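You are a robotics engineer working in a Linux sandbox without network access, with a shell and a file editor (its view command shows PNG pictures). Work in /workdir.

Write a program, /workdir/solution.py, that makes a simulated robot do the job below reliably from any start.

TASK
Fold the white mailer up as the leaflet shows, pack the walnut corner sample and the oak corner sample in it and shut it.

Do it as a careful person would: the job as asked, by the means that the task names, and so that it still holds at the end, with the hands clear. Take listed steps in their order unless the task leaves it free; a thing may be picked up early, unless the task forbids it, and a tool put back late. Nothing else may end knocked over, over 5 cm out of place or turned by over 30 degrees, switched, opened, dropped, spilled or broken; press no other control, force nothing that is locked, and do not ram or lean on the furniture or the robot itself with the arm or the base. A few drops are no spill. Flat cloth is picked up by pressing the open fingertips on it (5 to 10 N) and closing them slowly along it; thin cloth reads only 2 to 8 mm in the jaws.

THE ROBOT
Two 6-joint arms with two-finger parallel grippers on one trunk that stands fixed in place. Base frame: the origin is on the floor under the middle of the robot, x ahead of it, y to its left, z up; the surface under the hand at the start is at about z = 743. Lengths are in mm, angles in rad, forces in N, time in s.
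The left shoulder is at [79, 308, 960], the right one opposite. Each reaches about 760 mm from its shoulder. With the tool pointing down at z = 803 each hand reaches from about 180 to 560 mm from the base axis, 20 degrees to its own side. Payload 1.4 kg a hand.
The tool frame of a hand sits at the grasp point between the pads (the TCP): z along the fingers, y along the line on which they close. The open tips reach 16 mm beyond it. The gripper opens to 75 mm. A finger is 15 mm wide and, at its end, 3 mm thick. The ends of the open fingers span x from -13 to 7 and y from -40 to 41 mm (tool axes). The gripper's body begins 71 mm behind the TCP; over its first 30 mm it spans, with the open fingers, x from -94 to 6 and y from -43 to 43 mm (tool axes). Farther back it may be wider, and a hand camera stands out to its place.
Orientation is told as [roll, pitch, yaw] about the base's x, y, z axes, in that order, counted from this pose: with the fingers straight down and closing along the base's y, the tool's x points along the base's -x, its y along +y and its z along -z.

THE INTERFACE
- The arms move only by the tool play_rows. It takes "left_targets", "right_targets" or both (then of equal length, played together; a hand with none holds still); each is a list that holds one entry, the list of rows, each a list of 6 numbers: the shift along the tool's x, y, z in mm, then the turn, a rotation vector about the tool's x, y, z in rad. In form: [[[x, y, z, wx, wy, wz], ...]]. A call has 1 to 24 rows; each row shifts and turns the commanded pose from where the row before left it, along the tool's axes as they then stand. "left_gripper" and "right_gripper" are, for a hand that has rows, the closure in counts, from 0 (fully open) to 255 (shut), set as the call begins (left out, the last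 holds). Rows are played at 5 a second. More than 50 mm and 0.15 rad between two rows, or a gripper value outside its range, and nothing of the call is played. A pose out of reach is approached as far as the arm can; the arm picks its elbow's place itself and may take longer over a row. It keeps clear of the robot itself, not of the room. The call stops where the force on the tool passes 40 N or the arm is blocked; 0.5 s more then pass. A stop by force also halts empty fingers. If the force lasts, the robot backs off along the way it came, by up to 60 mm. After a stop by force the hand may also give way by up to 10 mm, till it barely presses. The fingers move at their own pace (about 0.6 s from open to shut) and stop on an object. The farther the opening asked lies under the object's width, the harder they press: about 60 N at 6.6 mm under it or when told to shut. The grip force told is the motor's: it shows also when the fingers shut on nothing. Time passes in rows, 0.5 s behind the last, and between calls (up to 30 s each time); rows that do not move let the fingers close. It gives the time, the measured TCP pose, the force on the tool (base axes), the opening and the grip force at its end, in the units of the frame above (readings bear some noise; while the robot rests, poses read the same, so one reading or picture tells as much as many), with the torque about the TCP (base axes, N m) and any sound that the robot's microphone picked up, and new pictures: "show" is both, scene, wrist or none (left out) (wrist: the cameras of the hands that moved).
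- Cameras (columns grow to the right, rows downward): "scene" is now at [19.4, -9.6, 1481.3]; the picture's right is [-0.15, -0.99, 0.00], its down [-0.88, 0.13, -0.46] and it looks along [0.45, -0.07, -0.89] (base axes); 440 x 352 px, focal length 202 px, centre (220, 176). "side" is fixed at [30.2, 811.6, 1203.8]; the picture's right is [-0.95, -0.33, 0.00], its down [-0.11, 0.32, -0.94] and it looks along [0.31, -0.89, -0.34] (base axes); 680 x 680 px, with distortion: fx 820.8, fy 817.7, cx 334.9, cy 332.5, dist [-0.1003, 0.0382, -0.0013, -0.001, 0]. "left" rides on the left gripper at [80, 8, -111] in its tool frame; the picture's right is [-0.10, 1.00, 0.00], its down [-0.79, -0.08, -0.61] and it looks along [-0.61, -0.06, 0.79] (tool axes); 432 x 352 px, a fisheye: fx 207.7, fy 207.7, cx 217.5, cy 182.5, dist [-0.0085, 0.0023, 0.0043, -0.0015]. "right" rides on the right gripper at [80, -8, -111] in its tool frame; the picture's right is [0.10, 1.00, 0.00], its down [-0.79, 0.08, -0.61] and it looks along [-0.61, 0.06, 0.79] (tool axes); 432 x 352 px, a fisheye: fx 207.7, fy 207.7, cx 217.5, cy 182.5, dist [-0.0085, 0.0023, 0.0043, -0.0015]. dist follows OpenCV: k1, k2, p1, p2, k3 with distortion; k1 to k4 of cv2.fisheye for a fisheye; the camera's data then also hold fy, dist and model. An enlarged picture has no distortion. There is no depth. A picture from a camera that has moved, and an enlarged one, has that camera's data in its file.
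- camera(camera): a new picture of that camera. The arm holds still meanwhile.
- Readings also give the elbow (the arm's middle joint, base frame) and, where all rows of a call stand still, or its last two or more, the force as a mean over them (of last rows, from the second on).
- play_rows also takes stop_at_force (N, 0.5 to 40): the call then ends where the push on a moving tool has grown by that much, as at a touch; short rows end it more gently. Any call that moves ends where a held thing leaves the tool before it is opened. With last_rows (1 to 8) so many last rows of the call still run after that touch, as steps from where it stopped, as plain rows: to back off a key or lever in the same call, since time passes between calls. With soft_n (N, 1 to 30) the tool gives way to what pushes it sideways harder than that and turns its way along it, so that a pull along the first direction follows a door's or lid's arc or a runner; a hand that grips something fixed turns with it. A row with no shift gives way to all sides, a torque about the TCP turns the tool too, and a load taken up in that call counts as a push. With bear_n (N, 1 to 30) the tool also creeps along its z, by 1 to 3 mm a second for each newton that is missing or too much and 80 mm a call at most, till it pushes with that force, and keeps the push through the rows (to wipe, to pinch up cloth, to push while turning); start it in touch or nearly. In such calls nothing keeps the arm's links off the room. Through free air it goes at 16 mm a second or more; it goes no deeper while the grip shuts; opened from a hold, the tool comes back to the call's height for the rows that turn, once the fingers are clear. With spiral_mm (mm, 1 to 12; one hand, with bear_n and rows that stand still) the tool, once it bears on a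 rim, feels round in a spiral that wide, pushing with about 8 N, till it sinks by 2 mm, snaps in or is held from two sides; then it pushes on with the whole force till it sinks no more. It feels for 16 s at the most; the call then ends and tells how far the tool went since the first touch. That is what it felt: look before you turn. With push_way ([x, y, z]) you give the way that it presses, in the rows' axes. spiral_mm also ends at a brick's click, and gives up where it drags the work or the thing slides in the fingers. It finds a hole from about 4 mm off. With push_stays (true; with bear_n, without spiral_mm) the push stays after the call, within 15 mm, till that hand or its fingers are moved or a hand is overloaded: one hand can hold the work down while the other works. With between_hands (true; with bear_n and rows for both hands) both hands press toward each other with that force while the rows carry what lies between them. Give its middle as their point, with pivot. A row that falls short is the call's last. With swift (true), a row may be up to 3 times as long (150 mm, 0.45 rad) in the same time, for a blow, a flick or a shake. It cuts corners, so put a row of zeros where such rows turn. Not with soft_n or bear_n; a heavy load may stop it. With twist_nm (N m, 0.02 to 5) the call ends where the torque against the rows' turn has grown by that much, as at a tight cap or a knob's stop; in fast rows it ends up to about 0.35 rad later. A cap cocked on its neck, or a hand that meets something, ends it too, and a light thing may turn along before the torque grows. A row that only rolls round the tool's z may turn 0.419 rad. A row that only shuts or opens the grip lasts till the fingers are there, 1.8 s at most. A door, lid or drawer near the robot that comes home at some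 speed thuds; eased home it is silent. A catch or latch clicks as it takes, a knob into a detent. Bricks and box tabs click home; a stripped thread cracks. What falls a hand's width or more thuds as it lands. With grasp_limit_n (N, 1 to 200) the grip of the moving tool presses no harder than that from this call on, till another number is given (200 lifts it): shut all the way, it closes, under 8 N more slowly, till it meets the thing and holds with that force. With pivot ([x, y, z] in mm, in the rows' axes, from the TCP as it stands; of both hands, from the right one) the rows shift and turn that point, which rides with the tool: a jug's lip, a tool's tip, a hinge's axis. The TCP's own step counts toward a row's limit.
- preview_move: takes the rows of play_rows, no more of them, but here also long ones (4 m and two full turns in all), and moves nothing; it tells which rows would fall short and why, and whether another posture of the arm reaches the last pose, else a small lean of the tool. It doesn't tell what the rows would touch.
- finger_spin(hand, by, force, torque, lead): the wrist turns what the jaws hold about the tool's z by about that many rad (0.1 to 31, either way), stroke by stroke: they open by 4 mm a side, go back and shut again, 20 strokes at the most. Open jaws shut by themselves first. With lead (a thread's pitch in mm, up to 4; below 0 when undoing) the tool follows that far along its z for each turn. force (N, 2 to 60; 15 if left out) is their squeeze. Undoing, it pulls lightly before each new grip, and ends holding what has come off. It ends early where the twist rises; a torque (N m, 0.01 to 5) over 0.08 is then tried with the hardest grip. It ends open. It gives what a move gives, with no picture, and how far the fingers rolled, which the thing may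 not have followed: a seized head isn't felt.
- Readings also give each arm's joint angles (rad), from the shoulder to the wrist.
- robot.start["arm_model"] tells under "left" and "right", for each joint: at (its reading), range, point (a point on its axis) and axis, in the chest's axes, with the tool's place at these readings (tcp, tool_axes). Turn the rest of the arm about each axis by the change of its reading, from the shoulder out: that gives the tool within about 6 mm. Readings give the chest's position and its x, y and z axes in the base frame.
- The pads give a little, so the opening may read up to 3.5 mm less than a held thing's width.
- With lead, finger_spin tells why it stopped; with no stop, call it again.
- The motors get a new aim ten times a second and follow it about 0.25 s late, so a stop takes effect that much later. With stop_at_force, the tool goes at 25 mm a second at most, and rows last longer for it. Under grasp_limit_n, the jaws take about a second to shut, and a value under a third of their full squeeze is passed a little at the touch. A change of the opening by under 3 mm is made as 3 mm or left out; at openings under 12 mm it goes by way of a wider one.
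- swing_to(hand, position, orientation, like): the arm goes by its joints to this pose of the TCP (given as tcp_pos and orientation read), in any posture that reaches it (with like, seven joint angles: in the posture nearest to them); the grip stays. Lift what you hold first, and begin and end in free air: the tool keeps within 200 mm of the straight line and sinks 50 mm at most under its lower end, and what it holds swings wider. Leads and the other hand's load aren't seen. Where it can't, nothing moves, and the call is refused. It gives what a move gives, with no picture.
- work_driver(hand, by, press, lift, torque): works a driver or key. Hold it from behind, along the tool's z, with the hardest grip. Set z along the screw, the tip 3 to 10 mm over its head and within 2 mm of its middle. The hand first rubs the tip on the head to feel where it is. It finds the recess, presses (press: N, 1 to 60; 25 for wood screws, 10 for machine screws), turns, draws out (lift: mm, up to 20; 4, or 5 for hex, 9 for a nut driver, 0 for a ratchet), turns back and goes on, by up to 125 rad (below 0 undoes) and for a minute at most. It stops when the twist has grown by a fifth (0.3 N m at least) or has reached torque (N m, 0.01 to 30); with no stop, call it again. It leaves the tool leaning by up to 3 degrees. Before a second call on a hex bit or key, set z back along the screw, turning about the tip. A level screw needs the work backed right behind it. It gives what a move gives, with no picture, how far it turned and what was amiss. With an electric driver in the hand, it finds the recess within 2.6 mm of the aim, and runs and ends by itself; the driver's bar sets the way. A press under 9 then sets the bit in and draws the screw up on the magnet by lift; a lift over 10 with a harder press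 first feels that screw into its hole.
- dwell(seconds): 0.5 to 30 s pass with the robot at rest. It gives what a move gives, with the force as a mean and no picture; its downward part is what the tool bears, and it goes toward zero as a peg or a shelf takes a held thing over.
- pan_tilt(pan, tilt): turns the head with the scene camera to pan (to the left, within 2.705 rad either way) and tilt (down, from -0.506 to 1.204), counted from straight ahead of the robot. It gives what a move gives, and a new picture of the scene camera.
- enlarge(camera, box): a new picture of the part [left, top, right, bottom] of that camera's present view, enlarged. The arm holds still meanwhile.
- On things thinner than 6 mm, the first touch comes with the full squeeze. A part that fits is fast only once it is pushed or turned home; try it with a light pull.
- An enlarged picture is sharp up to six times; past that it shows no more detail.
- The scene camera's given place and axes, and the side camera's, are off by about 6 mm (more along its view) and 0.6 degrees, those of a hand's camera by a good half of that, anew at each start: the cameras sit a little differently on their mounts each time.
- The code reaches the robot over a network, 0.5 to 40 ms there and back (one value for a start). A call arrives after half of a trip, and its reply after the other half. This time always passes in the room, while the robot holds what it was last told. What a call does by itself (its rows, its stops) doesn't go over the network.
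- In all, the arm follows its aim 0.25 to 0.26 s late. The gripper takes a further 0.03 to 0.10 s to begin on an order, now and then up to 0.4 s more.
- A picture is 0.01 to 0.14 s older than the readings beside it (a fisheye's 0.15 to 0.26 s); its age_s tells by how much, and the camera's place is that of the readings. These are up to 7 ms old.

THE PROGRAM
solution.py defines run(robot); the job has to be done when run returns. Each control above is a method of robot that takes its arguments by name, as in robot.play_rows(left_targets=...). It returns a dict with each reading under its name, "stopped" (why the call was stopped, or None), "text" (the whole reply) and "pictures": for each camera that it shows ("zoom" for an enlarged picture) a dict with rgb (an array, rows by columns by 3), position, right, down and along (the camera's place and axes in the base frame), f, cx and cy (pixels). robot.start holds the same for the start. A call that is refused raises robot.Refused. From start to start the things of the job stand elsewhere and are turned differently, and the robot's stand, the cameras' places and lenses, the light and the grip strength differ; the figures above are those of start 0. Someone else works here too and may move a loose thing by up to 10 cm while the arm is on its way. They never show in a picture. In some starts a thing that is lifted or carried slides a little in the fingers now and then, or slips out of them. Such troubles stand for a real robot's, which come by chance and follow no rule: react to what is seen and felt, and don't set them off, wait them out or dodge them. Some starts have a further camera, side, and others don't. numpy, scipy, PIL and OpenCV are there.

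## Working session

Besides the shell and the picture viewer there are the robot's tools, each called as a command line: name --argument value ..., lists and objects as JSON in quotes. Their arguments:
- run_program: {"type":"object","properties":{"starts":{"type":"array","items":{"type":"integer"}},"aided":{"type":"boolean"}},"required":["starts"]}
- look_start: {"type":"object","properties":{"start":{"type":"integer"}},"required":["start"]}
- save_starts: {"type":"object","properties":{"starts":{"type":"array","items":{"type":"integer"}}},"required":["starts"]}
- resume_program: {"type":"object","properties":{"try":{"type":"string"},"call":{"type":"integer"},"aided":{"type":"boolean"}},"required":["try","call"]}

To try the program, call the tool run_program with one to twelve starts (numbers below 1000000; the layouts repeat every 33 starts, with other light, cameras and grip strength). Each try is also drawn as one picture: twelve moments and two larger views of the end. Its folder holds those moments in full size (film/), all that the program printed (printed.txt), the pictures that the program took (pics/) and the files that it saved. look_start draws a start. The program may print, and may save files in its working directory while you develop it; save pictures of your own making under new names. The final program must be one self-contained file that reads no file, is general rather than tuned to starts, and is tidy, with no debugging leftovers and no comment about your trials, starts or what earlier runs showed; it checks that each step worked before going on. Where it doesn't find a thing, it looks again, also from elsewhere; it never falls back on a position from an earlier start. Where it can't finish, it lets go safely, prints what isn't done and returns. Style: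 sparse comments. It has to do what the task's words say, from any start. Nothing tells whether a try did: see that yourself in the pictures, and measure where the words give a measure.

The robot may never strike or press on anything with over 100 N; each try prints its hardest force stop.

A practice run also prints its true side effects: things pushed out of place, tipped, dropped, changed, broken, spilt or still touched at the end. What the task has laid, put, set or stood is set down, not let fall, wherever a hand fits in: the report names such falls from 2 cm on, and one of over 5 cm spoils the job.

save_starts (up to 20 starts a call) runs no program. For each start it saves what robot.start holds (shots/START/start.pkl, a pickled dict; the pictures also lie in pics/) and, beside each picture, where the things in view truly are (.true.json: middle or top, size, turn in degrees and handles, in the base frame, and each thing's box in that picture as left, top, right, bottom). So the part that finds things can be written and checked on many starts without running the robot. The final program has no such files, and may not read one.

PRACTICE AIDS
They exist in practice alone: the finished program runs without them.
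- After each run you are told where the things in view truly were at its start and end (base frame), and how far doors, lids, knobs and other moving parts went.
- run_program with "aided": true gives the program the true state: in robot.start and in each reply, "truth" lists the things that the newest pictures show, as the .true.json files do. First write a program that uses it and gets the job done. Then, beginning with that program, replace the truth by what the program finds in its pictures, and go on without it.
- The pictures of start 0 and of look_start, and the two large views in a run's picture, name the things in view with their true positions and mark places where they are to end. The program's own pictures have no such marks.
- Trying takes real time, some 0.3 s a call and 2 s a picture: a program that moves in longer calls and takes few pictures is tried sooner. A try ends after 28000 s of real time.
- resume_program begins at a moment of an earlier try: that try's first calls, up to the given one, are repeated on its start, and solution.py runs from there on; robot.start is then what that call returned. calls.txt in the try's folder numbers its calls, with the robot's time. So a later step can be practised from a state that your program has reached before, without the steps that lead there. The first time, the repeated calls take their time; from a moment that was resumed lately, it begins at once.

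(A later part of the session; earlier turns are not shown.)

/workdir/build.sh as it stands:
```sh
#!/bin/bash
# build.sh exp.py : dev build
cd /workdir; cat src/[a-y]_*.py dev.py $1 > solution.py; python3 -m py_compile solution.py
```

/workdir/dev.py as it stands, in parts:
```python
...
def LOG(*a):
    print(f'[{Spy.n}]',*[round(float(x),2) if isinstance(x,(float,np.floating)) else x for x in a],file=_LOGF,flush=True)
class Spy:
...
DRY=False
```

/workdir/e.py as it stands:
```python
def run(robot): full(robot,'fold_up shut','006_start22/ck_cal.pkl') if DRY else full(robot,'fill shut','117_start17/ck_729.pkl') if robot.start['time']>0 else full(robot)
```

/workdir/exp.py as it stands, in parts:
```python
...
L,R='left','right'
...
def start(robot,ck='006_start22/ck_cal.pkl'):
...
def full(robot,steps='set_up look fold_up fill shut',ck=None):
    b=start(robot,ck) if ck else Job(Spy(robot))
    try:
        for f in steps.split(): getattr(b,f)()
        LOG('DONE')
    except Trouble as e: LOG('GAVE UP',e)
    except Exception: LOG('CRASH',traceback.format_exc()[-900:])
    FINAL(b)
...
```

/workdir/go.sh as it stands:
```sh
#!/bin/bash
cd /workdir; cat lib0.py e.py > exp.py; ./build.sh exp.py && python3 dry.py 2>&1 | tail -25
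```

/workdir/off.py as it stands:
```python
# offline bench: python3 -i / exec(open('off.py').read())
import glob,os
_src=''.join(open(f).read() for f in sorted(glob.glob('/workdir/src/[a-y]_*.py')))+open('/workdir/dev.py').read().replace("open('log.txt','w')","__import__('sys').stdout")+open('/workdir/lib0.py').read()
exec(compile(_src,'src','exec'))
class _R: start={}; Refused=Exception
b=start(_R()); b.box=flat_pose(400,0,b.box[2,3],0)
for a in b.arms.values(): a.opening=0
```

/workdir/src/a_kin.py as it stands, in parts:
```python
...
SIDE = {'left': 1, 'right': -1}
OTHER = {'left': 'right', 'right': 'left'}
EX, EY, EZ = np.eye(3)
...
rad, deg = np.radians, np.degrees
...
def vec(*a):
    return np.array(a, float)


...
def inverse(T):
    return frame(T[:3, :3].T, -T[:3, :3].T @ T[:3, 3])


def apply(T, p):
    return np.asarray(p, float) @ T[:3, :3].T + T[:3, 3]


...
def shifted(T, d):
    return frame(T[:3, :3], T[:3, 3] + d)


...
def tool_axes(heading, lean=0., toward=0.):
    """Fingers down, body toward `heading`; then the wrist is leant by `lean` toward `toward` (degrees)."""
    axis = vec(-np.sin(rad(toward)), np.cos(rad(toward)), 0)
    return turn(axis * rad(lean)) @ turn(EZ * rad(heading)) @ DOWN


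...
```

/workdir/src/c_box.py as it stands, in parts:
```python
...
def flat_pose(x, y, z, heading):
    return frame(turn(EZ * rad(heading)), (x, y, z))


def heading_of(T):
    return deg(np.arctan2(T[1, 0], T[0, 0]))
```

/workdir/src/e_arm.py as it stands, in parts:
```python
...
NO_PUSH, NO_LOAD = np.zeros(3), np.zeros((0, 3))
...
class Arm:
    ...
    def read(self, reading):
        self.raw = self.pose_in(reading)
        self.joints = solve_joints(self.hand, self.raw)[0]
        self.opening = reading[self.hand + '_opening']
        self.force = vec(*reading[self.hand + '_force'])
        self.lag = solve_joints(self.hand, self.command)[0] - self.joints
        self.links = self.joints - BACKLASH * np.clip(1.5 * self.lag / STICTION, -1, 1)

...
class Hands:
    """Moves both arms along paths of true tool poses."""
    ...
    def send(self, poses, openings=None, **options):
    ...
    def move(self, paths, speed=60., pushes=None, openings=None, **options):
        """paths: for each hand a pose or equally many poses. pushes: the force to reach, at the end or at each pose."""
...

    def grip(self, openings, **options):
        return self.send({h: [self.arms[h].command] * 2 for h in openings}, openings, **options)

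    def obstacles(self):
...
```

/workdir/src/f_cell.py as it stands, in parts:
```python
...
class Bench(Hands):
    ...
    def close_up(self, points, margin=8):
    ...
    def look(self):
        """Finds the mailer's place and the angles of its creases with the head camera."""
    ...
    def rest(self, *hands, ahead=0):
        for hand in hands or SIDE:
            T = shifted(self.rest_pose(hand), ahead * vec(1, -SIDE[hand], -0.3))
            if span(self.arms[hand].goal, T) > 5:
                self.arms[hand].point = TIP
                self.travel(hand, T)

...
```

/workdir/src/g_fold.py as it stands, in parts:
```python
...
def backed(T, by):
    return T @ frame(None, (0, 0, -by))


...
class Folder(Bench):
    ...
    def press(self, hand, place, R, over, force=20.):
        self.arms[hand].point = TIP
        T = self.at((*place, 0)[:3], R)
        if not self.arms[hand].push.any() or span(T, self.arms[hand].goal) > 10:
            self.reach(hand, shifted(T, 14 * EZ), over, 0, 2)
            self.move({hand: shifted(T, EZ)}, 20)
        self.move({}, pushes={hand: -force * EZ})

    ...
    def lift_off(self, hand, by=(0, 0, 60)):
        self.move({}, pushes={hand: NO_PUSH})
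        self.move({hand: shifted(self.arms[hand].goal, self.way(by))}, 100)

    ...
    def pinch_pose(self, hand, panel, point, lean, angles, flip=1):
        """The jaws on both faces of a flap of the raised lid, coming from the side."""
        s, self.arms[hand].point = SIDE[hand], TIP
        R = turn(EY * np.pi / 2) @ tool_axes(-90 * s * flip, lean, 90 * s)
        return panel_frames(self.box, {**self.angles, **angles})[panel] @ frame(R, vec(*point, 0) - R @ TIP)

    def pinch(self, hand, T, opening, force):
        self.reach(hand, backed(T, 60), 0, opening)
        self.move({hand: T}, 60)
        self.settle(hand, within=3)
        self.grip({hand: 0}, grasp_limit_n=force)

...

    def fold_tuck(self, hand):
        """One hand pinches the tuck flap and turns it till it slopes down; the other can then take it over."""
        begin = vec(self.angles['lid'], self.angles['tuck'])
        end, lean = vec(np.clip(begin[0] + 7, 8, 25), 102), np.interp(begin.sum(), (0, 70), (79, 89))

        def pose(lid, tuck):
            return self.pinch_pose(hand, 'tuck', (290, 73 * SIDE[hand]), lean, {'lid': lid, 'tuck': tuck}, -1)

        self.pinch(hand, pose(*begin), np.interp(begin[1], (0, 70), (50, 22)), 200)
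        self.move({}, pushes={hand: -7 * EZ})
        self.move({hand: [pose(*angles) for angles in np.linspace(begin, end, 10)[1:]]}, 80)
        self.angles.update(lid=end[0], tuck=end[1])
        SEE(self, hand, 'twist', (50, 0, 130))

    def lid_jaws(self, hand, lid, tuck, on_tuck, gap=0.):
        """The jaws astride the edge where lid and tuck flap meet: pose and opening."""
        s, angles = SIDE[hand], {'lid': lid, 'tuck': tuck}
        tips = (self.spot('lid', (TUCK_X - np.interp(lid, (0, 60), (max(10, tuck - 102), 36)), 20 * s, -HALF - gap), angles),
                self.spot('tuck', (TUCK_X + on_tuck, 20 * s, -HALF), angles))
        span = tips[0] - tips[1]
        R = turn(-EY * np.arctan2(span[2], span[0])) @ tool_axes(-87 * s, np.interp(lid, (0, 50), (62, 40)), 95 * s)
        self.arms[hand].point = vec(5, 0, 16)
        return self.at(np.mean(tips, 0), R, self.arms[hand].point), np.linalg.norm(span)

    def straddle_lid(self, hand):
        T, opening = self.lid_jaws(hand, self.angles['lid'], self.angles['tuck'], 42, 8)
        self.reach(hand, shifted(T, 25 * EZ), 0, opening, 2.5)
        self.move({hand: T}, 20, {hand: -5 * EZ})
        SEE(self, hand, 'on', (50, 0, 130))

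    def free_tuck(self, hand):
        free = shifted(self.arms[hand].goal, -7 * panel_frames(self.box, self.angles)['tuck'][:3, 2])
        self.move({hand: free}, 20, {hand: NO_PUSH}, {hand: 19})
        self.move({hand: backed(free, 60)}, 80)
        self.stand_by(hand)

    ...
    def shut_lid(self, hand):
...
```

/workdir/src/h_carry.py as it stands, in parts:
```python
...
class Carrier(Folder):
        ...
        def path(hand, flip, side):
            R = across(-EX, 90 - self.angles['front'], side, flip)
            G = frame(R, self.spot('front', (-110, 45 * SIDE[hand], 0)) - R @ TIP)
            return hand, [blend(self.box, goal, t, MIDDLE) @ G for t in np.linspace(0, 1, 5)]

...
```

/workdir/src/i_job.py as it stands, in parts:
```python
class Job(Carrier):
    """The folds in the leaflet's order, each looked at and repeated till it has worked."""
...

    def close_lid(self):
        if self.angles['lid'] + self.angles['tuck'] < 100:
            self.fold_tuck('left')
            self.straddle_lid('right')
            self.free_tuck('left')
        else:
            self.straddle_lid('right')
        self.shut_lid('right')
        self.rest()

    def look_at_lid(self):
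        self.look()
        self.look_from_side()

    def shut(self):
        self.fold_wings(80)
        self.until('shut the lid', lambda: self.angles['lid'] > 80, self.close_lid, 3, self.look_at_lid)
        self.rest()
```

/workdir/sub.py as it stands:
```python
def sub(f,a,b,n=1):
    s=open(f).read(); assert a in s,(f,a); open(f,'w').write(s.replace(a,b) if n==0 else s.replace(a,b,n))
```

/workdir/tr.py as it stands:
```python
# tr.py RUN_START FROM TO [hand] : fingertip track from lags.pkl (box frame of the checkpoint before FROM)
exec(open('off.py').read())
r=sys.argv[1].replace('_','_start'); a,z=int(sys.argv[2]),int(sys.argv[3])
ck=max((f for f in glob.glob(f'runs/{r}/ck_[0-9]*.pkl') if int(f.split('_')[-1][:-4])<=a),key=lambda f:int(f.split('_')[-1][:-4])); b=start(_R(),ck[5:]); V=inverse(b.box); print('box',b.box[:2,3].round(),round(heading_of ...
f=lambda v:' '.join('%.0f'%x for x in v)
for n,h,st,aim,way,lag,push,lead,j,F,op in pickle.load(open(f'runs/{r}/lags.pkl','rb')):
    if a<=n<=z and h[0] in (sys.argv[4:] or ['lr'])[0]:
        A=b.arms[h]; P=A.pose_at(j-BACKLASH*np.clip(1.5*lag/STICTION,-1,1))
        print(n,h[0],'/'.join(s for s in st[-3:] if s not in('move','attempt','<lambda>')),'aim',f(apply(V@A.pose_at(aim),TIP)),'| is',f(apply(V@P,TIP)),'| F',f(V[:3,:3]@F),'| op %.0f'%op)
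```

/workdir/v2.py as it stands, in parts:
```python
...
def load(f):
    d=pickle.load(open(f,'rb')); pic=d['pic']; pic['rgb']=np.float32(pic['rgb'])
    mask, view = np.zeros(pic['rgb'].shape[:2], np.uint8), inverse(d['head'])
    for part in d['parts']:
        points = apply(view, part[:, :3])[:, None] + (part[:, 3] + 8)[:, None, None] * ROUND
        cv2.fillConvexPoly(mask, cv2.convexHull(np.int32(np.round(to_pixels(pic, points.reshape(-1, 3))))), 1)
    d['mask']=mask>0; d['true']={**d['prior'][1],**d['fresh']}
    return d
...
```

```bash
cd /workdir && sed -n '76,78p;91,98p;139,150p' lib0.py; python3 tr.py 122_21 689 712 | cut -d' ' -f1,2,4- ; echo; python3 tr.py 122_18 803 826 | cut -d' ' -f1,2,4- ; sed -n 1,12p src/c_box.py
```

```text
VERBOSE=False
def SEE(b,h,label,at=(0,0,30)):
    if VERBOSE and not DRY: LOG(label,tip(b,h)[0],'to',apply(inverse(b.box)@b.arms[h].goal,b.arms[h].point),'op',b.arms[h].opening,' '.join(x for x in ANG(b,at).split() if '=' not in x or not ONLY or x.split('=')[0] in ONLY))
ONLY=[]
def ZOOM(b,h,p,r,label):
    if DRY: return
    from PIL import Image, ImageDraw
    pic=b.hand_view(h); u,v=to_pixels(pic,apply(inverse(b.arms[h].camera)@b.box,p)); u=np.clip(u,r,432-r); v=np.clip(v,.8*r,352-.8*r)
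    q=b.robot.enlarge(camera=h,box=[int(u-r),int(v-.8*r),int(u+r),int(v+.8*r)])['pictures']['zoom']
    im=Image.fromarray(q['rgb']).resize((480,384),Image.LANCZOS); ImageDraw.Draw(im).text((3,3),f'{Spy.n} {label}',fill=(255,255,0),font_size=16,stroke_width=1,stroke_fill=(0,0,0))
    im.save(f'snap_{Spy.n:04d}.jpg',quality=88)
def FINAL(b):
    if DRY or not Spy.truth: return
    T=Spy.truth; z=T['white mailer']['centre'][2]
    LOG('FINAL',*[f"{k}={T[k].get('now')}@{T[k]['centre'][2]-z:.0f}" for k in T if k in NAMES and NAMES[k] in('lid','tuck','left wing','right wing','back')],*[f"{k[:3]}@{T[k]['centre'][2]-z:.0f}" for k in T if 'sample' in k])
def again(robot,steps):
    full(robot,steps,find_ck(robot))
def find_ck(robot):
    import glob
    for d in sorted(glob.glob('/workdir/runs/*'))[::-1]:
        try: calls=[l.split() for l in open(d+'/calls.txt')]
        except OSError: continue
        for c in calls[::-1]:
box [400. 16
689 l aim 21 73 181 | is -6 78 190 | F 3 -1 -0 | op 3
690 r aim 36 -17 208 | is 40 -17 208 | F -11 -3 -3 | op 38
691 r aim 36 -17 208 | is 33 -17 207 | F -5 -2 -1 | op 51
692 r aim 36 -17 208 | is 33 -17 207 | F -5 -2 -1 | op 51
693 r aim 36 -17 208 | is 34 -18 206 | F -9 -2 -4 | op 51
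694 r aim 36 -17 208 | is 35 -17 207 | F -2 -2 -2 | op 51
695 r aim 36 -17 183 | is 28 -18 188 | F 10 2 7 | op 51
696 l aim 19 73 188 | is -2 80 187 | F 3 1 -4 | op 18
697 l aim 3 131 187 | is -4 136 190 | F 4 2 -3 | op 20
698 l aim -30 230 130 | is -31 234 125 | F -1 0 0 | op 20
700 r aim 38 -17 173 | is 33 -21 152 | F 1 0 4 | op 33
701 r aim 15 -17 162 | is 17 -30 144 | F 13 4 2 | op 33
702 r aim -5 -17 146 | is 1 -28 141 | F 10 3 3 | op 36
703 r aim -20 -16 126 | is -13 -25 127 | F 9 4 1 | op 36
704 r aim -30 -16 105 | is -23 -24 109 | F 8 4 -0 | op 36
705 r aim -36 -16 87 | is -33 -23 82 | F 2 -1 6 | op 36
706 r aim -40 -16 83 | is -39 -20 81 | F -4 -4 3 | op 39
707 r aim -44 -16 81 | is -36 -21 79 | F -6 -4 5 | op 41
708 r aim -48 -16 78 | is -43 -17 77 | F -6 -3 4 | op 47
709 r aim -52 -16 75 | is -42 -17 75 | F -6 -3 2 | op 52
710 r aim -52 -16 67 | is -43 -17 72 | F -7 -5 5 | op 52
711 r aim -52 -16 67 | is -44 -18 71 | F -4 -3 10 | op 52
712 r aim -52 -16 92 | is -46 -23 96 | F -1 -1 -4 | op 75

box [369. -1
803 l aim 68 73 223 | is 68 73 221 | F -7 1 8 | op 2
804 l aim 21 73 181 | is 20 75 181 | F -5 3 11 | op 2
805 r aim 36 -17 208 | is 35 -18 207 | F -6 -2 -2 | op 38
806 r aim 36 -17 208 | is 36 -16 209 | F -8 -1 -1 | op 51
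807 r aim 36 -17 208 | is 36 -16 209 | F -7 -2 -2 | op 51
808 r aim 36 -17 183 | is 22 -19 177 | F -1 -2 8 | op 51
809 l aim 19 73 188 | is 17 75 184 | F 5 1 -8 | op 19
810 l aim 10 132 187 | is 11 134 188 | F 5 -0 -4 | op 18
811 l aim -30 230 130 | is -29 228 126 | F -7 2 -2 | op 18
812 r aim 38 -17 173 | is 23 -18 167 | F -1 -0 9 | op 33
813 r aim 15 -17 162 | is 10 -16 160 | F 7 4 3 | op 34
814 r aim -5 -17 146 | is -5 -15 150 | F 7 3 3 | op 34
815 r aim -20 -16 126 | is -21 -13 135 | F 3 2 4 | op 35
816 r aim -30 -16 105 | is -41 -13 100 | F -2 -1 6 | op 36
817 r aim -36 -16 87 | is -47 -14 77 | F 1 2 6 | op 36
818 r aim -40 -16 83 | is -47 -14 82 | F -2 1 -3 | op 36
819 r aim -44 -16 81 | is -47 -19 80 | F -1 2 -4 | op 42
820 r aim -48 -16 78 | is -51 -22 74 | F -4 -2 3 | op 47
821 r aim -52 -16 75 | is -54 -22 70 | F -5 -2 2 | op 52
822 r aim -52 -16 67 | is -54 -22 63 | F -5 -2 2 | op 52
823 r aim -52 -16 67 | is -57 -22 60 | F -4 -1 6 | op 52
824 r aim -52 -16 92 | is -53 -17 96 | F -0 0 -4 | op 74
825 r aim -52 -16 92 | is -53 -17 97 | F -1 -0 -4 | op 74
826 r aim -52 -16 137 | is -49 -14 144 | F -1 0 -4 | op 74
# The mailer's cutting pattern (mm): x runs from the front wall to the lid, y to the left.
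HALF = 1.5
WALL_X, WALL_Y, HEIGHT = 66.5, 108.2, 63.
EAR_Y, TOP_Y, INNER_Y, END_Y = 105., 171.4, 178.1, 240.
LID_X, TUCK_X, END_X, WING_Y = 129.5, 259., 315., 97.


def both_sides(points):
    return points + [(x, -y) for x, y in points[::-1]]


def cutting_pattern():
```

```bash
cd /workdir && cat > e_lid.py <<'EOF'
CK={'122_start19':720,'122_start21':681,'122_start25':722,'122_start18':796}
def which(robot):
    for d,n in CK.items():
        for l in open(f'/workdir/runs/{d}/calls.txt'):
            c=l.split()
            if c[0].isdigit() and abs(float(c[1])-robot.start['time'])<.11 and os.path.exists(f'/workdir/runs/{d}/ck_{c[0]}.pkl'): return f'{d}/ck_{c[0]}.pkl'
import os
def TR(b):
    b.close_up(apply(b.box,np.array([[-90,-60,40],[90,60,200]])),0); T=Spy.truth; m=T['white mailer']; P=flat_pose(*m['centre'],m['yaw']+90)
    if not hasattr(TR,'D'): TR.D=b.box@inverse(P)
    V=inverse(b.box)@TR.D; l,t=(apply(V,T[k]['centre']) for k in('lid','tuck flap')); a=rad(T['lid']['now']+T['back wall']['now']-90+m['tilt'])
    f=lambda v:' '.join('%.0f'%x for x in v)
    return f"box {f((V@P)[:2,3])} {heading_of(V@P):.0f} t{m['tilt']} lid {T['lid']['now']:.0f} tuck {T['tuck flap']['now']:.0f} edge {f((l+65*vec(-np.sin(a),0,np.cos(a)))[::2])}"
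_take=Hands.take
def take_(b,r): b.gf={h:r.get(h+'_grasp_force') for h in SIDE}; return _take(b,r)
Hands.take=take_
def SEE(b,h,label,at=0):
    if DRY: return
    a=b.arms[h]; f=lambda v:' '.join('%.0f'%x for x in v); P=inverse(b.box)@a.pose
    LOG(label,TR(b),'| pads',*sorted([f(apply(P,a.point+(0,s*a.opening/2,0))[::2])+',' for s in(1,-1)]),'g',b.gf[h])
def run(robot):
    if DRY: return full(robot,'fold_up shut','006_start22/ck_cal.pkl')
    Job.begin=lambda b:LOG(TR(b))
    full(robot,'begin shut',which(robot))
EOF
cp e_lid.py e.py; ./go.sh | tail -1
```

```text
dry ok
```

resume_program --try "122_start19" --call 720 --aided true

```text
start 19: the program ran to its end; ended at 1198 s after 1 calls; force stops 0; side effects: none; picture: runs/123_start19/film.png
truly, at the start (base frame, mm): white mailer middle [346.0, 83.0, 746.0], turned -81.0 degrees; walnut corner sample middle [447.0, 436.0, 754.0], turned 119.0 degrees; white mailer inside top [350.0, 84.0, 747.0], turned -81.0 degrees; oak corner sample middle [484.0, -266.0, 754.0], turned -152.0 degrees; white mailer left inner wall middle [313.0, 290.0, 746.0], turned to -0.0 degrees (shut 90.0, open 0.0); white mailer left wall top middle [318.0, 256.0, 746.0], turned to -0.0 degrees (shut 90.0, open 0.0); white mailer left outer wall middle [324.0, 221.0, 746.0], turned to 0.0 degrees (shut 90.0, open 0.0); white mailer left back ear middle [420.0, 232.0, 746.0], turned to 0.0 degrees (shut 90.0, open 0.0); white mailer right front ear middle [272.0, -65.0, 746.0], turned to -0.0 degrees (shut 90.0, open 0.0); white mailer left front ear middle [229.0, 201.0, 746.0], turned to -0.0 degrees (shut 90.0, open 0.0); white mailer left lid wing middle [521.0, 233.0, 746.0], turned to 0.0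 degrees (shut 90.0, open 0.0); white mailer right wall top middle [374.0, -90.0, 746.0], turned to -0.0 degrees (shut 90.0, open 0.0); white mailer right outer wall middle [369.0, -55.0, 746.0], turned to 0.0 degrees (shut 90.0, open 0.0); white mailer right inner wall middle [380.0, -123.0, 746.0], turned to -0.0 degrees (shut 90.0, open 0.0); white mailer back wall middle [443.0, 99.0, 746.0], turned to 0.0 degrees (shut 90.0, open 0.0); white mailer front wall middle [250.0, 67.0, 746.0], turned to 0.0 degrees (shut 90.0, open 0.0)
truly, at the end (base frame, mm): white mailer middle [394.0, 81.0, 746.0], turned -84.0 degrees; walnut corner sample middle [398.0, 56.0, 757.0], turned 95.0 degrees; white mailer inside top [398.0, 81.0, 747.0], turned -84.0 degrees; oak corner sample middle [402.0, 96.0, 757.0], turned -86.0 degrees; shirt mount middle [249.0, 733.0, 743.0], turned -83.0 degrees; white mailer left lid wing middle [431.0, 182.0, 876.0], turned to 90.7 degrees (shut 90.0, open 0.0); white mailer left wall top middle [384.0, 186.0, 809.0], turned to 92.5 degrees (shut 90.0, open 0.0); white mailer left front ear middle [348.0, 182.0, 776.0], turned to 89.6 degrees (shut 90.0, open 0.0); white mailer left outer wall middle [384.0, 189.0, 778.0], turned to 89.6 degrees (shut 90.0, open 0.0); white mailer left inner wall middle [385.0, 182.0, 778.0], turned to 86.8 degrees (shut 90.0, open 0.0); white mailer left back ear middle [421.0, 189.0, 777.0], turned to 89.6 degrees (shut 90.0, open 0.0); white mailer right wall top middle [405.0, -24.0, 809.0], turned to 91.7 degrees (shut 90.0, open 0.0); white mailer right front ear middle [368.0, -27.0, 776.0], turned to 89.6 degrees (shut 90.0, open 0.0); white mailer right lid wing middle [450.0, -10.0, 876.0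], turned to 93.4 degrees (shut 90.0, open 0.0); white mailer right outer wall middle [405.0, -27.0, 778.0], turned to 89.6 degrees (shut 90.0, open 0.0); white mailer right inner wall middle [404.0, -20.0, 778.0], turned to 87.6 degrees (shut 90.0, open 0.0)
truly, parts that move: white mailer left inner wall turns from 90 (shut) to 0 (open) degrees: -0 at the start, -0 to 112 on the way, 86.8 at the end; white mailer left wall top turns from 90 (shut) to 0 (open) degrees: -0 at the start, -0 to 98.1 on the way, 92.5 at the end; white mailer left outer wall turns from 90 (shut) to 0 (open) degrees: 0 at the start, -0.1 to 90.4 on the way, 89.6 at the end; white mailer left back ear turns from 90 (shut) to 0 (open) degrees: 0 at the start, -11.8 to 133.8 on the way, 89.6 at the end; white mailer right front ear turns from 90 (shut) to 0 (open) degrees: -0 at the start, -6.5 to 151.2 on the way, 89.6 at the end; white mailer left front ear turns from 90 (shut) to 0 (open) degrees: -0 at the start, -6.5 to 115.4 on the way, 89.6 at the end; white mailer left lid wing turns from 90 (shut) to 0 (open) degrees: 0 at the start, -11.9 to 172 on the way, 90.7 at the end; white mailer right wall top turns from 90 (shut) to 0 (open) degrees: -0 at the start, -0 to 98.4 on the way, 91.7 at the end
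```

```bash
cd /workdir && grep -v "\] lid \|RELAX" runs/123_start19/log.txt | cut -c1-130 | head -60
```

```text
[721] CRASH Traceback (most recent call last):
  File "solution.py", line 2433, in full
    for f in steps.split(): getattr(b,f)()
                            ~~~~~~~~~~~~^^
  File "solution.py", line 2475, in <lambda>
    Job.begin=lambda b:LOG(TR(b))
                           ~~^^^
  File "solution.py", line 2463, in TR
    V=inverse(b.box)@TR.D; l,t=(apply(V,T[k]['centre']) for k in('lid','tuck flap')); a=rad(T['lid']['now']+T['back wall']['now']-
                           ^^^
  File "solution.py", line 2463, in <genexpr>
    V=inverse(b.box)@TR.D; l,t=(apply(V,T[k]['centre']) for k in('lid','tuck flap')); a=rad(T['lid']['now']+T['back wall']['now']-
                                        ~^^^
KeyError: 'lid'

[721] FINAL left lid wing=90.7@130 right lid wing=93.4@130 wal@11 oak@11
```

```bash
cd /workdir && python3 - <<'EOF'
from sub import sub
sub('e_lid.py',"    V=inverse(b.box)@TR.D; l,t=(apply(V,T[k]['centre']) for k in('lid','tuck flap')); a=rad(T['lid']['now']+T['back wall']['now']-90+m['tilt'])",
"    N=lambda k,d=np.nan:T[k]['now'] if k in T and T[k]['n']==Spy.n else d\n    V=inverse(b.box)@TR.D; l=apply(V,T['lid']['centre']) if 'lid' in T else np.zeros(3); a=rad(N('lid')+N('back wall',91)-90)")
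sub('e_lid.py',"{T['lid']['now']:.0f} tuck {T['tuck flap']['now']:.0f}","{N('lid'):.0f} tuck {N('tuck flap'):.0f}")
sub('e_lid.py',"[[-90,-60,40],[90,60,200]]","[[-90,-100,0],[90,100,240]]")
EOF
cp e_lid.py e.py; ./go.sh | tail -1
```

```text
dry ok
```

resume_program --try "122_start19" --call 720 --aided true

```text
start 19: the program ran to its end; ended at 1411 s after 165 calls; force stops 0; side effects: none; picture: runs/124_start19/film.png
truly, at the start (base frame, mm): white mailer middle [346.0, 83.0, 746.0], turned -81.0 degrees; walnut corner sample middle [447.0, 436.0, 754.0], turned 119.0 degrees; white mailer inside top [350.0, 84.0, 747.0], turned -81.0 degrees; oak corner sample middle [484.0, -266.0, 754.0], turned -152.0 degrees; white mailer left inner wall middle [313.0, 290.0, 746.0], turned to -0.0 degrees (shut 90.0, open 0.0); white mailer left wall top middle [318.0, 256.0, 746.0], turned to -0.0 degrees (shut 90.0, open 0.0); white mailer left outer wall middle [324.0, 221.0, 746.0], turned to 0.0 degrees (shut 90.0, open 0.0); white mailer left back ear middle [420.0, 232.0, 746.0], turned to 0.0 degrees (shut 90.0, open 0.0); white mailer right front ear middle [272.0, -65.0, 746.0], turned to -0.0 degrees (shut 90.0, open 0.0); white mailer left front ear middle [229.0, 201.0, 746.0], turned to -0.0 degrees (shut 90.0, open 0.0); white mailer left lid wing middle [521.0, 233.0, 746.0], turned to 0.0 degrees (shut 90.0, open 0.0); white mailer right wall top middle [374.0, -90.0, 746.0], turned to -0.0 degrees (shut 90.0, open 0.0); white mailer right outer wall middle [369.0, -55.0, 746.0], turned to 0.0 degrees (shut 90.0, open 0.0); white mailer right inner wall middle [380.0, -123.0, 746.0], turned to -0.0 degrees (shut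 90.0, open 0.0); white mailer back wall middle [443.0, 99.0, 746.0], turned to 0.0 degrees (shut 90.0, open 0.0); white mailer front wall middle [250.0, 67.0, 746.0], turned to 0.0 degrees (shut 90.0, open 0.0)
truly, at the end (base frame, mm): white mailer middle [529.0, 215.0, 746.0], turned -82.0 degrees; walnut corner sample middle [524.0, 158.0, 757.0], turned 94.0 degrees; white mailer inside top [533.0, 215.0, 747.0], turned -82.0 degrees; oak corner sample middle [529.0, 197.0, 757.0], turned -83.0 degrees; white mailer left lid wing middle [520.0, 311.0, 842.0], turned to 90.3 degrees (shut 90.0, open 0.0); white mailer left wall top middle [514.0, 319.0, 809.0], turned to 92.4 degrees (shut 90.0, open 0.0); white mailer left outer wall middle [514.0, 322.0, 778.0], turned to 89.6 degrees (shut 90.0, open 0.0); white mailer left inner wall middle [515.0, 315.0, 778.0], turned to 87.0 degrees (shut 90.0, open 0.0); white mailer tuck flap middle [480.0, 208.0, 901.0], turned to 53.4 degrees (shut 90.0, open 0.0); white mailer lid middle [551.0, 218.0, 857.0], turned to 43.0 degrees (shut 90.0, open 0.0); white mailer back wall middle [595.0, 224.0, 778.0], turned to 89.9 degrees (shut 90.0, open 0.0); white mailer front wall middle [463.0, 205.0, 777.0], turned to 90.6 degrees (shut 90.0, open 0.0); white mailer right lid wing middle [546.0, 120.0, 842.0], turned to 93.1 degrees (shut 90.0, open 0.0); shirt chart middle [610.0, 827.0, 868.0], turned -83.0 degrees; white mailer right wall top middle [544.0, 110.0, 809.0], turned to 91.6 degrees (shut 90.0, open 0.0); white mailer right inner wall middle [543.0, 114.0, 778.0], turned to 87.7 degrees (shut 90.0, open 0.0)
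truly, parts that move: white mailer left inner wall turns from 90 (shut) to 0 (open) degrees: -0 at the start, -0 to 87 on the way, 87 at the end; white mailer left wall top turns from 90 (shut) to 0 (open) degrees: -0 at the start, -0 to 92.5 on the way, 92.4 at the end; white mailer left outer wall turns from 90 (shut) to 0 (open) degrees: 0 at the start, 0 to 89.6 on the way, 89.6 at the end; white mailer left back ear turns from 90 (shut) to 0 (open) degrees: 0 at the start, 0 to 0 on the way, 0 at the end; white mailer right front ear turns from 90 (shut) to 0 (open) degrees: -0 at the start, -0 to 89.6 on the way, 89.6 at the end; white mailer left front ear turns from 90 (shut) to 0 (open) degrees: -0 at the start, -0 to -0 on the way, -0 at the end; white mailer left lid wing turns from 90 (shut) to 0 (open) degrees: 0 at the start, 0 to 93 on the way, 90.3 at the end; white mailer right wall top turns from 90 (shut) to 0 (open) degrees: -0 at the start, -0 to 91.7 on the way, 91.6 at the end
```

```bash
cd /workdir && grep -v "\] lid \|RELAX" runs/124_start19/log.txt | cut -c1-130 | head -42
```

```text
[721] box 0 -0 0 t0 lid nan tuck nan edge nan nan
[721] STAGE shut the lid
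[724] TEXT left hand out of reach, approached as far as the arm can: row 1 (row 1: the arm can't take that pose from this posture;
[731] twist box 8 9 -11 t1 lid 19 tuck 90 edge 27 187 | pads 12 177, 13 174, g 49.6
[740] on box 9 9 -11 t1 lid 22 tuck 88 edge 23 185 | pads -3 173, 48 172, g 0.9
[746] 8 box 12 12 -11 t0 lid 22 tuck 105 edge 28 183 | pads -0 162, 33 161, g 1.1
[748] 21 box 12 12 -11 t0 lid 31 tuck 97 edge 9 173 | pads -19 154, 14 158, g 0.8
[750] 34 box 12 12 -11 t0 lid 40 tuck 91 edge -9 160 | pads -37 139, -4 147, g 0.3
[752] 47 box 12 12 -11 t0 lid 49 tuck 90 edge -23 145 | pads -16 134, -50 119, g 2.2
[754] 60 box 16 10 -11 t0 lid 70 tuck 81 edge -42 105 | pads -33 97, -64 79, g 0.9
[756] 70 box 20 10 -10 t0 lid 80 tuck 72 edge -43 83 | pads -38 76, -67 53, g 0.6
[758] 74 box 22 10 -9 t0 lid 80 tuck 61 edge -41 81 | pads -35 78, -66 58, g 0.0
[760] 77 box 22 10 -9 t0 lid 84 tuck 56 edge -43 75 | pads -33 71, -71 54, g 0.2
[762] 80 box 22 10 -9 t0 lid 86 tuck 55 edge -43 71 | pads -33 66, -79 54, g 1.1
[764] 84 box 22 10 -9 t0 lid 86 tuck 51 edge -43 69 | pads -32 65, -84 59, g 0.1
[766] 90 box 22 10 -9 t0 lid 86 tuck 45 edge -43 69 | pads -32 63, -84 61, g 0.1
[768] home box 22 10 -9 t0 lid 87 tuck 42 edge -43 67 | pads -34 62, -86 60, g 0.1
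[774] look (20,10,-9) q87 lid=55 tuck=51 !tuck=44
[777] look (-1,1,-0) q92 tuck=40
[777] STAGE shut the lid
[790] twist box 45 19 -3 t10 lid 59 tuck 68 edge -1 147 | pads -21 142, -22 143, g 49.8
[795] on box 45 19 -3 t10 lid 59 tuck 67 edge -1 147 | pads -39 120, 14 126, g 0.0
[797] CROWDED left 345.19 ['close_lid', 'free_tuck', 'stand_by']
[800] 25 box 39 43 3 t0 lid 58 tuck 56 edge -6 131 | pads -27 119, 8 123, g 0.4
[802] 34 box 39 43 3 t0 lid 60 tuck 56 edge -9 126 | pads -0 122, -34 114, g 0.0
[804] 42 box 39 43 3 t0 lid 64 tuck 56 edge -13 119 | pads -42 105, -9 117, g 0.2
[806] 51 box 39 43 3 t0 lid 69 tuck 56 edge -18 107 | pads -18 104, -50 89, g 0.1
[808] 60 box 39 43 3 t0 lid 73 tuck 56 edge -20 99 | pads -21 95, -53 75, g 0.1
[810] 70 box 39 43 3 t0 lid 78 tuck 56 edge -23 87 | pads -32 76, -60 52, g 0.0
[812] 74 box 40 43 3 t0 lid 79 tuck 56 edge -22 87 | pads -36 69, -68 49, g 0.4
[814] 77 box 40 43 3 t0 lid 80 tuck 56 edge -23 85 | pads -38 66, -77 50, g 0.1
[816] 80 box 41 43 3 t0 lid 81 tuck 57 edge -23 81 | pads -40 59, -86 48, g 0.1
[818] 84 box 42 43 3 t0 lid 82 tuck 58 edge -22 79 | pads -42 53, -93 49, g 0.0
[820] 90 box 42 43 3 t0 lid 84 tuck 58 edge -22 73 | pads -43 44, -95 43, g 0.0
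[822] home box 42 43 4 t0 lid 79 tuck 59 edge -21 85 | pads -111 27, -59 24, g 0.0
[828] look (59,69,1) q95 lid=43 !tuck=54
[829] look (0,0,-0) q93 lid=43 tuck=87 Rwing=103 !tuck=54
[830] look (-0,-0,0) q94 lid=43 tuck=58
[833] look (-3,-2,0) q92 tuck=50
[833] STAGE shut the lid
[833] CROWDED left 1170.04 ['fold_tuck', 'pinch', 'reach']
[842] twist box 54 23 -3 t16 lid 70 tuck 53 edge -2 136 | pads -25 138, -27 140, g 49.9
```

```bash
cd /workdir && cat > t.py <<'EOF'
import pickle,numpy as np,re,glob
np.set_printoptions(precision=0,suppress=True,linewidth=200)
for r,lo,hi,hh in [('122_start19',721,729,'left'),('122_start18',314,320,'left'),('122_start18',756,762,'right'),('122_start25',723,733,'left'),('122_start21',682,689,'left')]:
  print(r)
  for n,h,st,aim,way,lag,push,lead,j,f,op in pickle.load(open(f'runs/{r}/lags.pkl','rb')):
    if lo<=n<=hi and h==hh: print(n,st[-1],'j',j*57.3,'lag',lag*1000,'j-aim',(j-aim)*1000,push[2])
EOF
python3 t.py; grep -h "can't take" runs/122*/log.txt | cut -c1-8,130-260
```

```text
122_start19
722 move j [ 16.  43.  88.  84. -73. -52.] lag [ -5.  26. -26.  35. -26. -27.] j-aim [ -5. -10.   2. -17.   9.  14.] 0.0
723 grip j [ 16.  43.  88.  85. -73. -52.] lag [ -7.  24. -20.  29. -25. -21.] j-aim [ -3.  -9.  -5. -10.   8.   9.] 0.0
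725 move j [  7.  36. 100.  51. -76. -80.] lag [ -3. -39.  38. -64. -55. -97.] j-aim [ -7.   3. -32.  46.  38.  85.] 0.0
726 settle j [  7.  35. 100.  50. -76. -81.] lag [ -3. -38.  38. -37. -54. -73.] j-aim [ -6.   2. -32.  20.  37.  61.] 0.0
727 grip j [  7.  36. 100.  50. -76. -81.] lag [ -3. -40.  38. -40. -50. -75.] j-aim [ -6.   4. -33.  23.  34.  63.] 0.0
728 move j [  7.  35. 101.  48. -76. -82.] lag [ -3.  -0.  38. -20.  70. -55.] j-aim [ -7.  -5. -15.  -5.  44.  42.] -7.0
729 move j [  7.  32. 137. -69. -87. -59.] lag [ -13.   79.   14. -262.   47. -172.] j-aim [  6. -38. -25. 283. -76. 214.] -7.0
122_start18
314 move j [ -2.  23. 100.  42. -59.  59.] lag [ -9. -18.  14. -29.  28.  26.] j-aim [  1.  -6.  -2.  11. -11. -12.] 0.0
315 grip j [ -2.  23. 100.  42. -59.  60.] lag [-11. -19.  14. -26.  21.  13.] j-aim [ 3. -5. -1.  8. -4.  1.] 0.0
316 move j [-10.  27. 104.  25. -58.  46.] lag [-12.  18.  21. -48.  45.  16.] j-aim [  3.   5.  -9.  30. -29. -30.] 0.0
317 settle j [-10.  27. 104.  25. -57.  45.] lag [-12.  15.  26. -39.  44.  22.] j-aim [  4.   8. -13.  21. -27. -36.] 0.0
318 settle j [ -9.  27. 104.  24. -57.  44.] lag [ -5.   2.  27. -36.  42.  18.] j-aim [  9.   6.  -4.   6. -26. -54.] 0.0
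319 settle j [-10.  27. 104.  24. -57.  43.] lag [-10.  -1.   2. -37.  44.  16.] j-aim [  5.   7.  -6.   7. -21. -70.] 0.0
320 settle j [-10.  27. 104.  24. -57.  42.] lag [-12.  -0.   1. -35.  46.  19.] j-aim [  4.   7.  -6.   4. -21. -90.] 0.0
122_start18
756 settle j [ 40.  25. 122.   7. -17.  37.] lag [ -1.  -0.   2. -27. -22.  -2.] j-aim [-2.  7. -8.  8.  5.  0.] 0.0
757 move j [ 40.  30. 124.   1. -17.  37.] lag [ -1.   8.  16. -29. -17.   1.] j-aim [ 1.  4. -1.  8.  1.  0.] 0.0
758 move j [ 40.  30. 124.   0. -17.  37.] lag [ -2.  19.  24.   1. -10.  -2.] j-aim [1. 7. 1. 3. 2. 2.] -3.0
759 grip j [ 40.  30. 124.   0. -17.  37.] lag [ -2.  23.  22.   3. -11.   0.] j-aim [ 1.  3.  3.  1.  2. -0.] -3.0
760 move j [ 40.  21. 127.   2. -17.  37.] lag [  1.   5. -88. 121. -14.  -1.] j-aim [  -4.  -43.   70. -103.   -0.   -1.] 0.0
761 move j [ 43.  13. 122.  15. -18.  39.] lag [   6.   38. -127.  130.  -27.   16.] j-aim [   0.  -76.  109. -112.    9.   -9.] 0.0
762 move j [-48.  -6. 111.  62.   8. -22.] lag [  74.   -0. -102.  113.  -40.   48.] j-aim [-83.  12.  84. -94.  58. -61.] 0.0
122_start25
724 move j [ 21.  43.  85.  86. -72. -58.] lag [ -6.  10.   5. -16. -33. -42.] j-aim [ -5.  12. -27.  10.  17.  24.] 0.0
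725 grip j [ 21.  43.  85.  86. -73. -59.] lag [ -6.   7.   9. -20. -28. -21.] j-aim [ -5.  15. -31.  14.  12.   4.] 0.0
727 move j [ 12.  40.  93.  67. -78. -75.] lag [-10. -51.  38. -94. -34. -81.] j-aim [ -1.  14. -32.  81.  18.  64.] 0.0
728 settle j [ 12.  40.  94.  64. -78. -76.] lag [-10. -45.  30. -54. -30. -47.] j-aim [ -1.   8. -24.  41.  14.  30.] 0.0
729 grip j [ 12.  39.  94.  65. -78. -76.] lag [-10. -43.  24. -60. -29. -58.] j-aim [ -1.   6. -18.  47.  13.  41.] 0.0
730 move j [ 12.  39.  95.  62. -78. -77.] lag [-10.  -1.  21. -37.  89. -33.] j-aim [-1. -5.  2.  6. 21. 13.] -7.0
731 move j [ 13.  36. 135. -80. -86. -74.] lag [-13.  55.  -9. -79. -12.  20.] j-aim [  7. -11.  -1.  96. -16.  23.] -7.0
122_start21
682 move j [ 34.  35.  94.  86. -67. -50.] lag [ -7.  24. -30.  14. -36. -44.] j-aim [ -3. -11.   9.   5.  15.  30.] 0.0
683 grip j [ 34.  35.  93.  86. -67. -51.] lag [ -8.  24. -26.  14. -29. -28.] j-aim [ -2. -12.   6.   5.   8.  14.] 0.0
685 move j [ 24.  37.  96.  77. -74. -55.] lag [ -2.  20.  32. -23. -64. -39.] j-aim [ -8.  -7. -24.   9.  43.  25.] 0.0
686 settle j [ 24.  37.  96.  76. -75. -56.] lag [ -1.  23.  30.  -7. -58. -27.] j-aim [ -8. -10. -22.  -7.  37.  13.] 0.0
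687 grip j [ 24.  37.  96.  76. -75. -56.] lag [ -2.  20.  27.  -3. -55. -24.] j-aim [ -8.  -7. -18. -11.  34.   9.] 0.0
688 move j [ 24.  38.  96.  75. -74. -56.] lag [ -2.  45.  42. -42.  47. -15.] j-aim [ -8.  -4. -20. -16.  43.   1.] -7.0
689 move j [ 26.  52. 109. 141. -89. 138.] lag [    9.  -434.   677. -3927.    56. -3595.] j-aim [  -2.  416. -650. 3948.  -71. 3637.] -7.0
[315] TE; short by 0.0 mm and 0.052 rad)
[759] TEe; short by 0.0 mm and 0.052 rad)
[683] TE; short by 0.0 mm and 0.07 rad)
[723] TE; short by 0.0 mm and 0.07 rad)
[415] TEe; short by 0.0 mm and 0.052 rad)
[606] TE; short by 0.0 mm and 0.07 rad)
[74] TEX short by 0.0 mm and 0.052 rad)
[370] TE; short by 0.0 mm and 0.052 rad)
```

```bash
cd /workdir && cat > t.py <<'EOF'
import pickle,numpy as np,re,glob,collections
np.set_printoptions(precision=0,suppress=True,linewidth=200)
rows=[]
for d in sorted(glob.glob('runs/11[1-9]_*')+glob.glob('runs/12[0-2]_*')):
  try: L=pickle.load(open(d+'/lags.pkl','rb'))
  except OSError: continue
  if len(L[0])<11: continue
  ev={int(n):float(a) for n,a in re.findall(r'\[(\d+)\] TEXT.*short by [\d.]+ mm and ([\d.]+)',open(d+'/log.txt').read())}; last={}
  for e in L:
    n,h,st=e[:3]
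    if h in last and (st[-1]=='grip' or n in ev): rows.append((d[5:],n,h,st[-2],st[-1],ev.get(n,0),last[h][10],e[10],last[h][5]*1000,e[8]*57.3))
    last[h]=e
for r in rows:
  if r[5]: print(*r[:6],round(r[6]),round(r[7]),r[8],r[9])
print(collections.Counter((r[3],r[2][0],r[7]>r[6]) for r in rows))
EOF
python3 t.py; grep -n "self.grip(" src/*.py | cut -c1-140
```

```text
121_start17 843 left set_down grip 0.052 27 38 [ -2.  38.  10.   7. -11.   1.] [-55.  41.  99.  17.  23. -47.]
122_start18 315 left travel grip 0.052 0 60 [ -9. -18.  14. -29.  28.  26.] [ -2.  23. 100.  42. -59.  60.]
122_start18 759 right set_down grip 0.052 27 38 [ -2.  19.  24.   1. -10.  -2.] [ 40.  30. 124.   0. -17.  37.]
122_start19 683 left set_down grip 0.07 27 38 [-0. 30.  9. 15. -7.  1.] [-46.  35. 112.   9.  24. -49.]
122_start19 723 left travel grip 0.07 38 50 [ -5.  26. -26.  35. -26. -27.] [ 16.  43.  88.  85. -73. -52.]
122_start21 415 right travel grip 0.052 32 36 [  7. -38. -17.  10. -20. -16.] [ 33.  43.  81.  46.   7. 107.]
122_start21 606 left set_down grip 0.07 27 38 [ 2. 26. 16.  9.  7.  3.] [-31.  29. 119.   7.  21. -44.]
122_start21 683 left travel grip 0.052 38 50 [ -7.  24. -30.  14. -36. -44.] [ 34.  35.  93.  86. -67. -51.]
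122_start23 74 left set_down grip 0.052 27 38 [  2.  34.  18.   4. -16.  -0.] [-48.  39. 103.  12.  20. -40.]
122_start25 370 left travel grip 0.052 0 60 [-10. -23.  10. -24.  27.  25.] [ 19.  23.  98.  62. -59.  83.]
Counter({('travel', 'r', True): 80, ('pry', 'l', False): 55, ('end_pry', 'l', True): 55, ('travel', 'l', True): 51, ('pick', 'r', False): 29, ('set_down', 'r', True): 24, ('pinch', 'l', False): 23, ('pick', 'l', False): 15, ('set_down', 'l', True): 15, ('pry', 'r', False): 11, ('end_pry', 'r', True): 11, ('straddle_side', 'l', True): 11, ('drag', 'l', False): 9, ('straddle_side', 'r', True): 9, ('move', 'l', False): 1})
src/e_arm.py:386:            self.grip({hand: opening})
src/g_fold.py:91:        r = self.grip({hand: 35}, grasp_limit_n=8)
src/g_fold.py:100:        self.grip({hand: 75})
src/g_fold.py:199:        self.grip({hand: 0}, grasp_limit_n=force)
src/g_fold.py:273:        self.grip({hand: opening})
src/h_carry.py:69:        self.grip({hand: 0}, grasp_limit_n=200)
src/h_carry.py:86:        self.grip({hand: 38})
src/h_carry.py:297:        self.grip({hand: 0}, grasp_limit_n=12)
```

```bash
cd /workdir && sed -n '/def press/,/def stand_by/p' src/g_fold.py; cat > p1.py <<'EOF'
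from sub import sub
sub('src/e_arm.py','''    def grip(self, openings, **options):
        return self.send({h: [self.arms[h].command] * 2 for h in openings}, openings, **options)
''','''    def grip(self, hand, opening, force):
        return self.send({hand: [self.arms[hand].command] * 2}, {hand: opening}, grasp_limit_n=force)

    def open(self, hand, opening):
        """With rows that stir a little: in rows that only open the jaws, the robot may lean the tool."""
        T = self.arms[hand].command
        self.send({hand: [shifted(T, 0.3 * EZ), T] * 2}, {hand: opening})
''')
sub('src/e_arm.py','self.grip({hand: opening})','self.open(hand, opening)')
sub('src/g_fold.py','self.grip({hand: 35}, grasp_limit_n=8)','self.grip(hand, 35, 8)')
sub('src/g_fold.py','self.grip({hand: 75})','self.open(hand, 75)')
sub('src/g_fold.py','self.grip({hand: 0}, grasp_limit_n=force)','self.grip(hand, 0, force)')
sub('src/g_fold.py','self.grip({hand: opening})','self.open(hand, opening)')
sub('src/h_carry.py','self.grip({hand: 0}, grasp_limit_n=200)','self.grip(hand, 0, 200)')
sub('src/h_carry.py','self.grip({hand: 38})','self.open(hand, 38)')
sub('src/h_carry.py','self.grip({hand: 0}, grasp_limit_n=12)','self.grip(hand, 0, 12)')
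s=open('src/g_fold.py').read()
a=s.index('    def fold_tuck(self'); z=s.index('    def lid_jaws(')
s=s[:a]+'''    def tuck_pose(self, hand, lid, tuck):
        return self.pinch_pose(hand, 'tuck', (290, 73 * SIDE[hand]), 79, {'lid': lid, 'tuck': tuck}, -1)

    def pinch_tuck(self, hand):
        lid, tuck = self.angles['lid'], self.angles['tuck']
        self.pinch(hand, self.tuck_pose(hand, lid, tuck), np.interp(tuck, (0, 70), (50, 26)), 200)

    def lead_tuck(self, hand, lid, tuck, push=NO_PUSH):
        steps = np.linspace((self.angles['lid'], self.angles['tuck']), (lid, tuck), 10)[1:]
        pushes = np.linspace(self.arms[hand].push, self.way(push), 10)[1:]
        self.move({hand: [self.tuck_pose(hand, *angles) for angles in steps]}, 80, {hand: pushes})
        self.angles.update(lid=lid, tuck=tuck)
        SEE(self, hand, 'twist', (50, 0, 130))

    def fold_tuck(self, hand):
        """One hand pinches the tuck flap and turns it till it slopes down; the other can then take it over."""
        self.pinch_tuck(hand)
        self.move({}, pushes={hand: -7 * EZ})
        self.lead_tuck(hand, np.clip(self.angles['lid'] + 7, 8, 25), 102, (1.5, 0, -7))

'''+s[z:]
open('src/g_fold.py','w').write(s)
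s=open('src/i_job.py').read()
a=s.index('    def close_lid(self'); z=s.index('    def look_at_lid(')
s=s[:a]+'''    def open_lid(self, hand):
        other, s = OTHER[hand], -SIDE[hand]
        self.pinch_tuck(hand)
        self.press(other, (-10, 106 * s, 65), tool_axes(90 * s, 50, 90 * s), 80, 18)
        self.lead_tuck(hand, -40, 50)
        self.lead_tuck(hand, 0, 40)
        self.open(hand, 40)
        self.move({hand: backed(self.arms[hand].goal, 60)}, 80)
        self.lift_off(other, (0, 20 * s, 20))

    def close_lid(self):
        hand, other = ('left', 'right') if self.box[1, 3] < 25 else ('right', 'left')
        if self.angles['lid'] > 25:
            self.open_lid(hand)
        else:
            self.fold_tuck(hand)
            slope = self.angles['lid'] + self.angles['tuck']
            self.look()
            self.angles['tuck'] = slope - self.angles['lid']
            self.straddle_lid(other)
            self.free_tuck(hand)
            self.shut_lid(other)
        self.rest()

'''+s[z:]
s=s.replace("self.close_lid, 3, self.look_at_lid)","self.close_lid, 7, self.look_at_lid)")
open('src/i_job.py','w').write(s)
EOF
python3 p1.py; grep -n "\.grip(" lib0.py | head -3; ./go.sh;  python3 scan.py '[(355,-105,-6),(355,-25,-6),(420,0,3),(388,24,3),(388,26,5),(365,26,6),(385,100,8),(415,190,17)]' | grep -o "^([^)]*)\|[a-z_]*tuck[^,]*\|pinch[^,]*\|[a-z_]*lid[^,]*\|CROW[^,]*" | tr '\n' ' '
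```

```text
    def press(self, hand, place, R, over, force=20.):
        self.arms[hand].point = TIP
        T = self.at((*place, 0)[:3], R)
        if not self.arms[hand].push.any() or span(T, self.arms[hand].goal) > 10:
            self.reach(hand, shifted(T, 14 * EZ), over, 0, 2)
            self.move({hand: shifted(T, EZ)}, 20)
        self.move({}, pushes={hand: -force * EZ})

    def hold_base(self, hand, force=20.):
        s = SIDE[hand]
        self.press(hand, (-8, 52 * s), tool_axes(-90 * s, 24, 112 * s), 120, force)

    def lift_off(self, hand, by=(0, 0, 60)):
        self.move({}, pushes={hand: NO_PUSH})
        self.move({hand: shifted(self.arms[hand].goal, self.way(by))}, 100)

    def stand_by(self, hand):
dry ok
(355, -105, -6) pinchl relax 11 lead_tuckl relax 9 (355, -25, -6) (420, 0, 3) (388, 24, 3) (388, 26, 5) free_tuckr j5 86 (365, 26, 6) free_tuckr j5 86 (385, 100, 8) pinchr relax 8 lead_tuckr relax 7 (415, 190, 17) pinchr relax 15 lead_tuckr relax 7 lead_tuckr fast 12 
```

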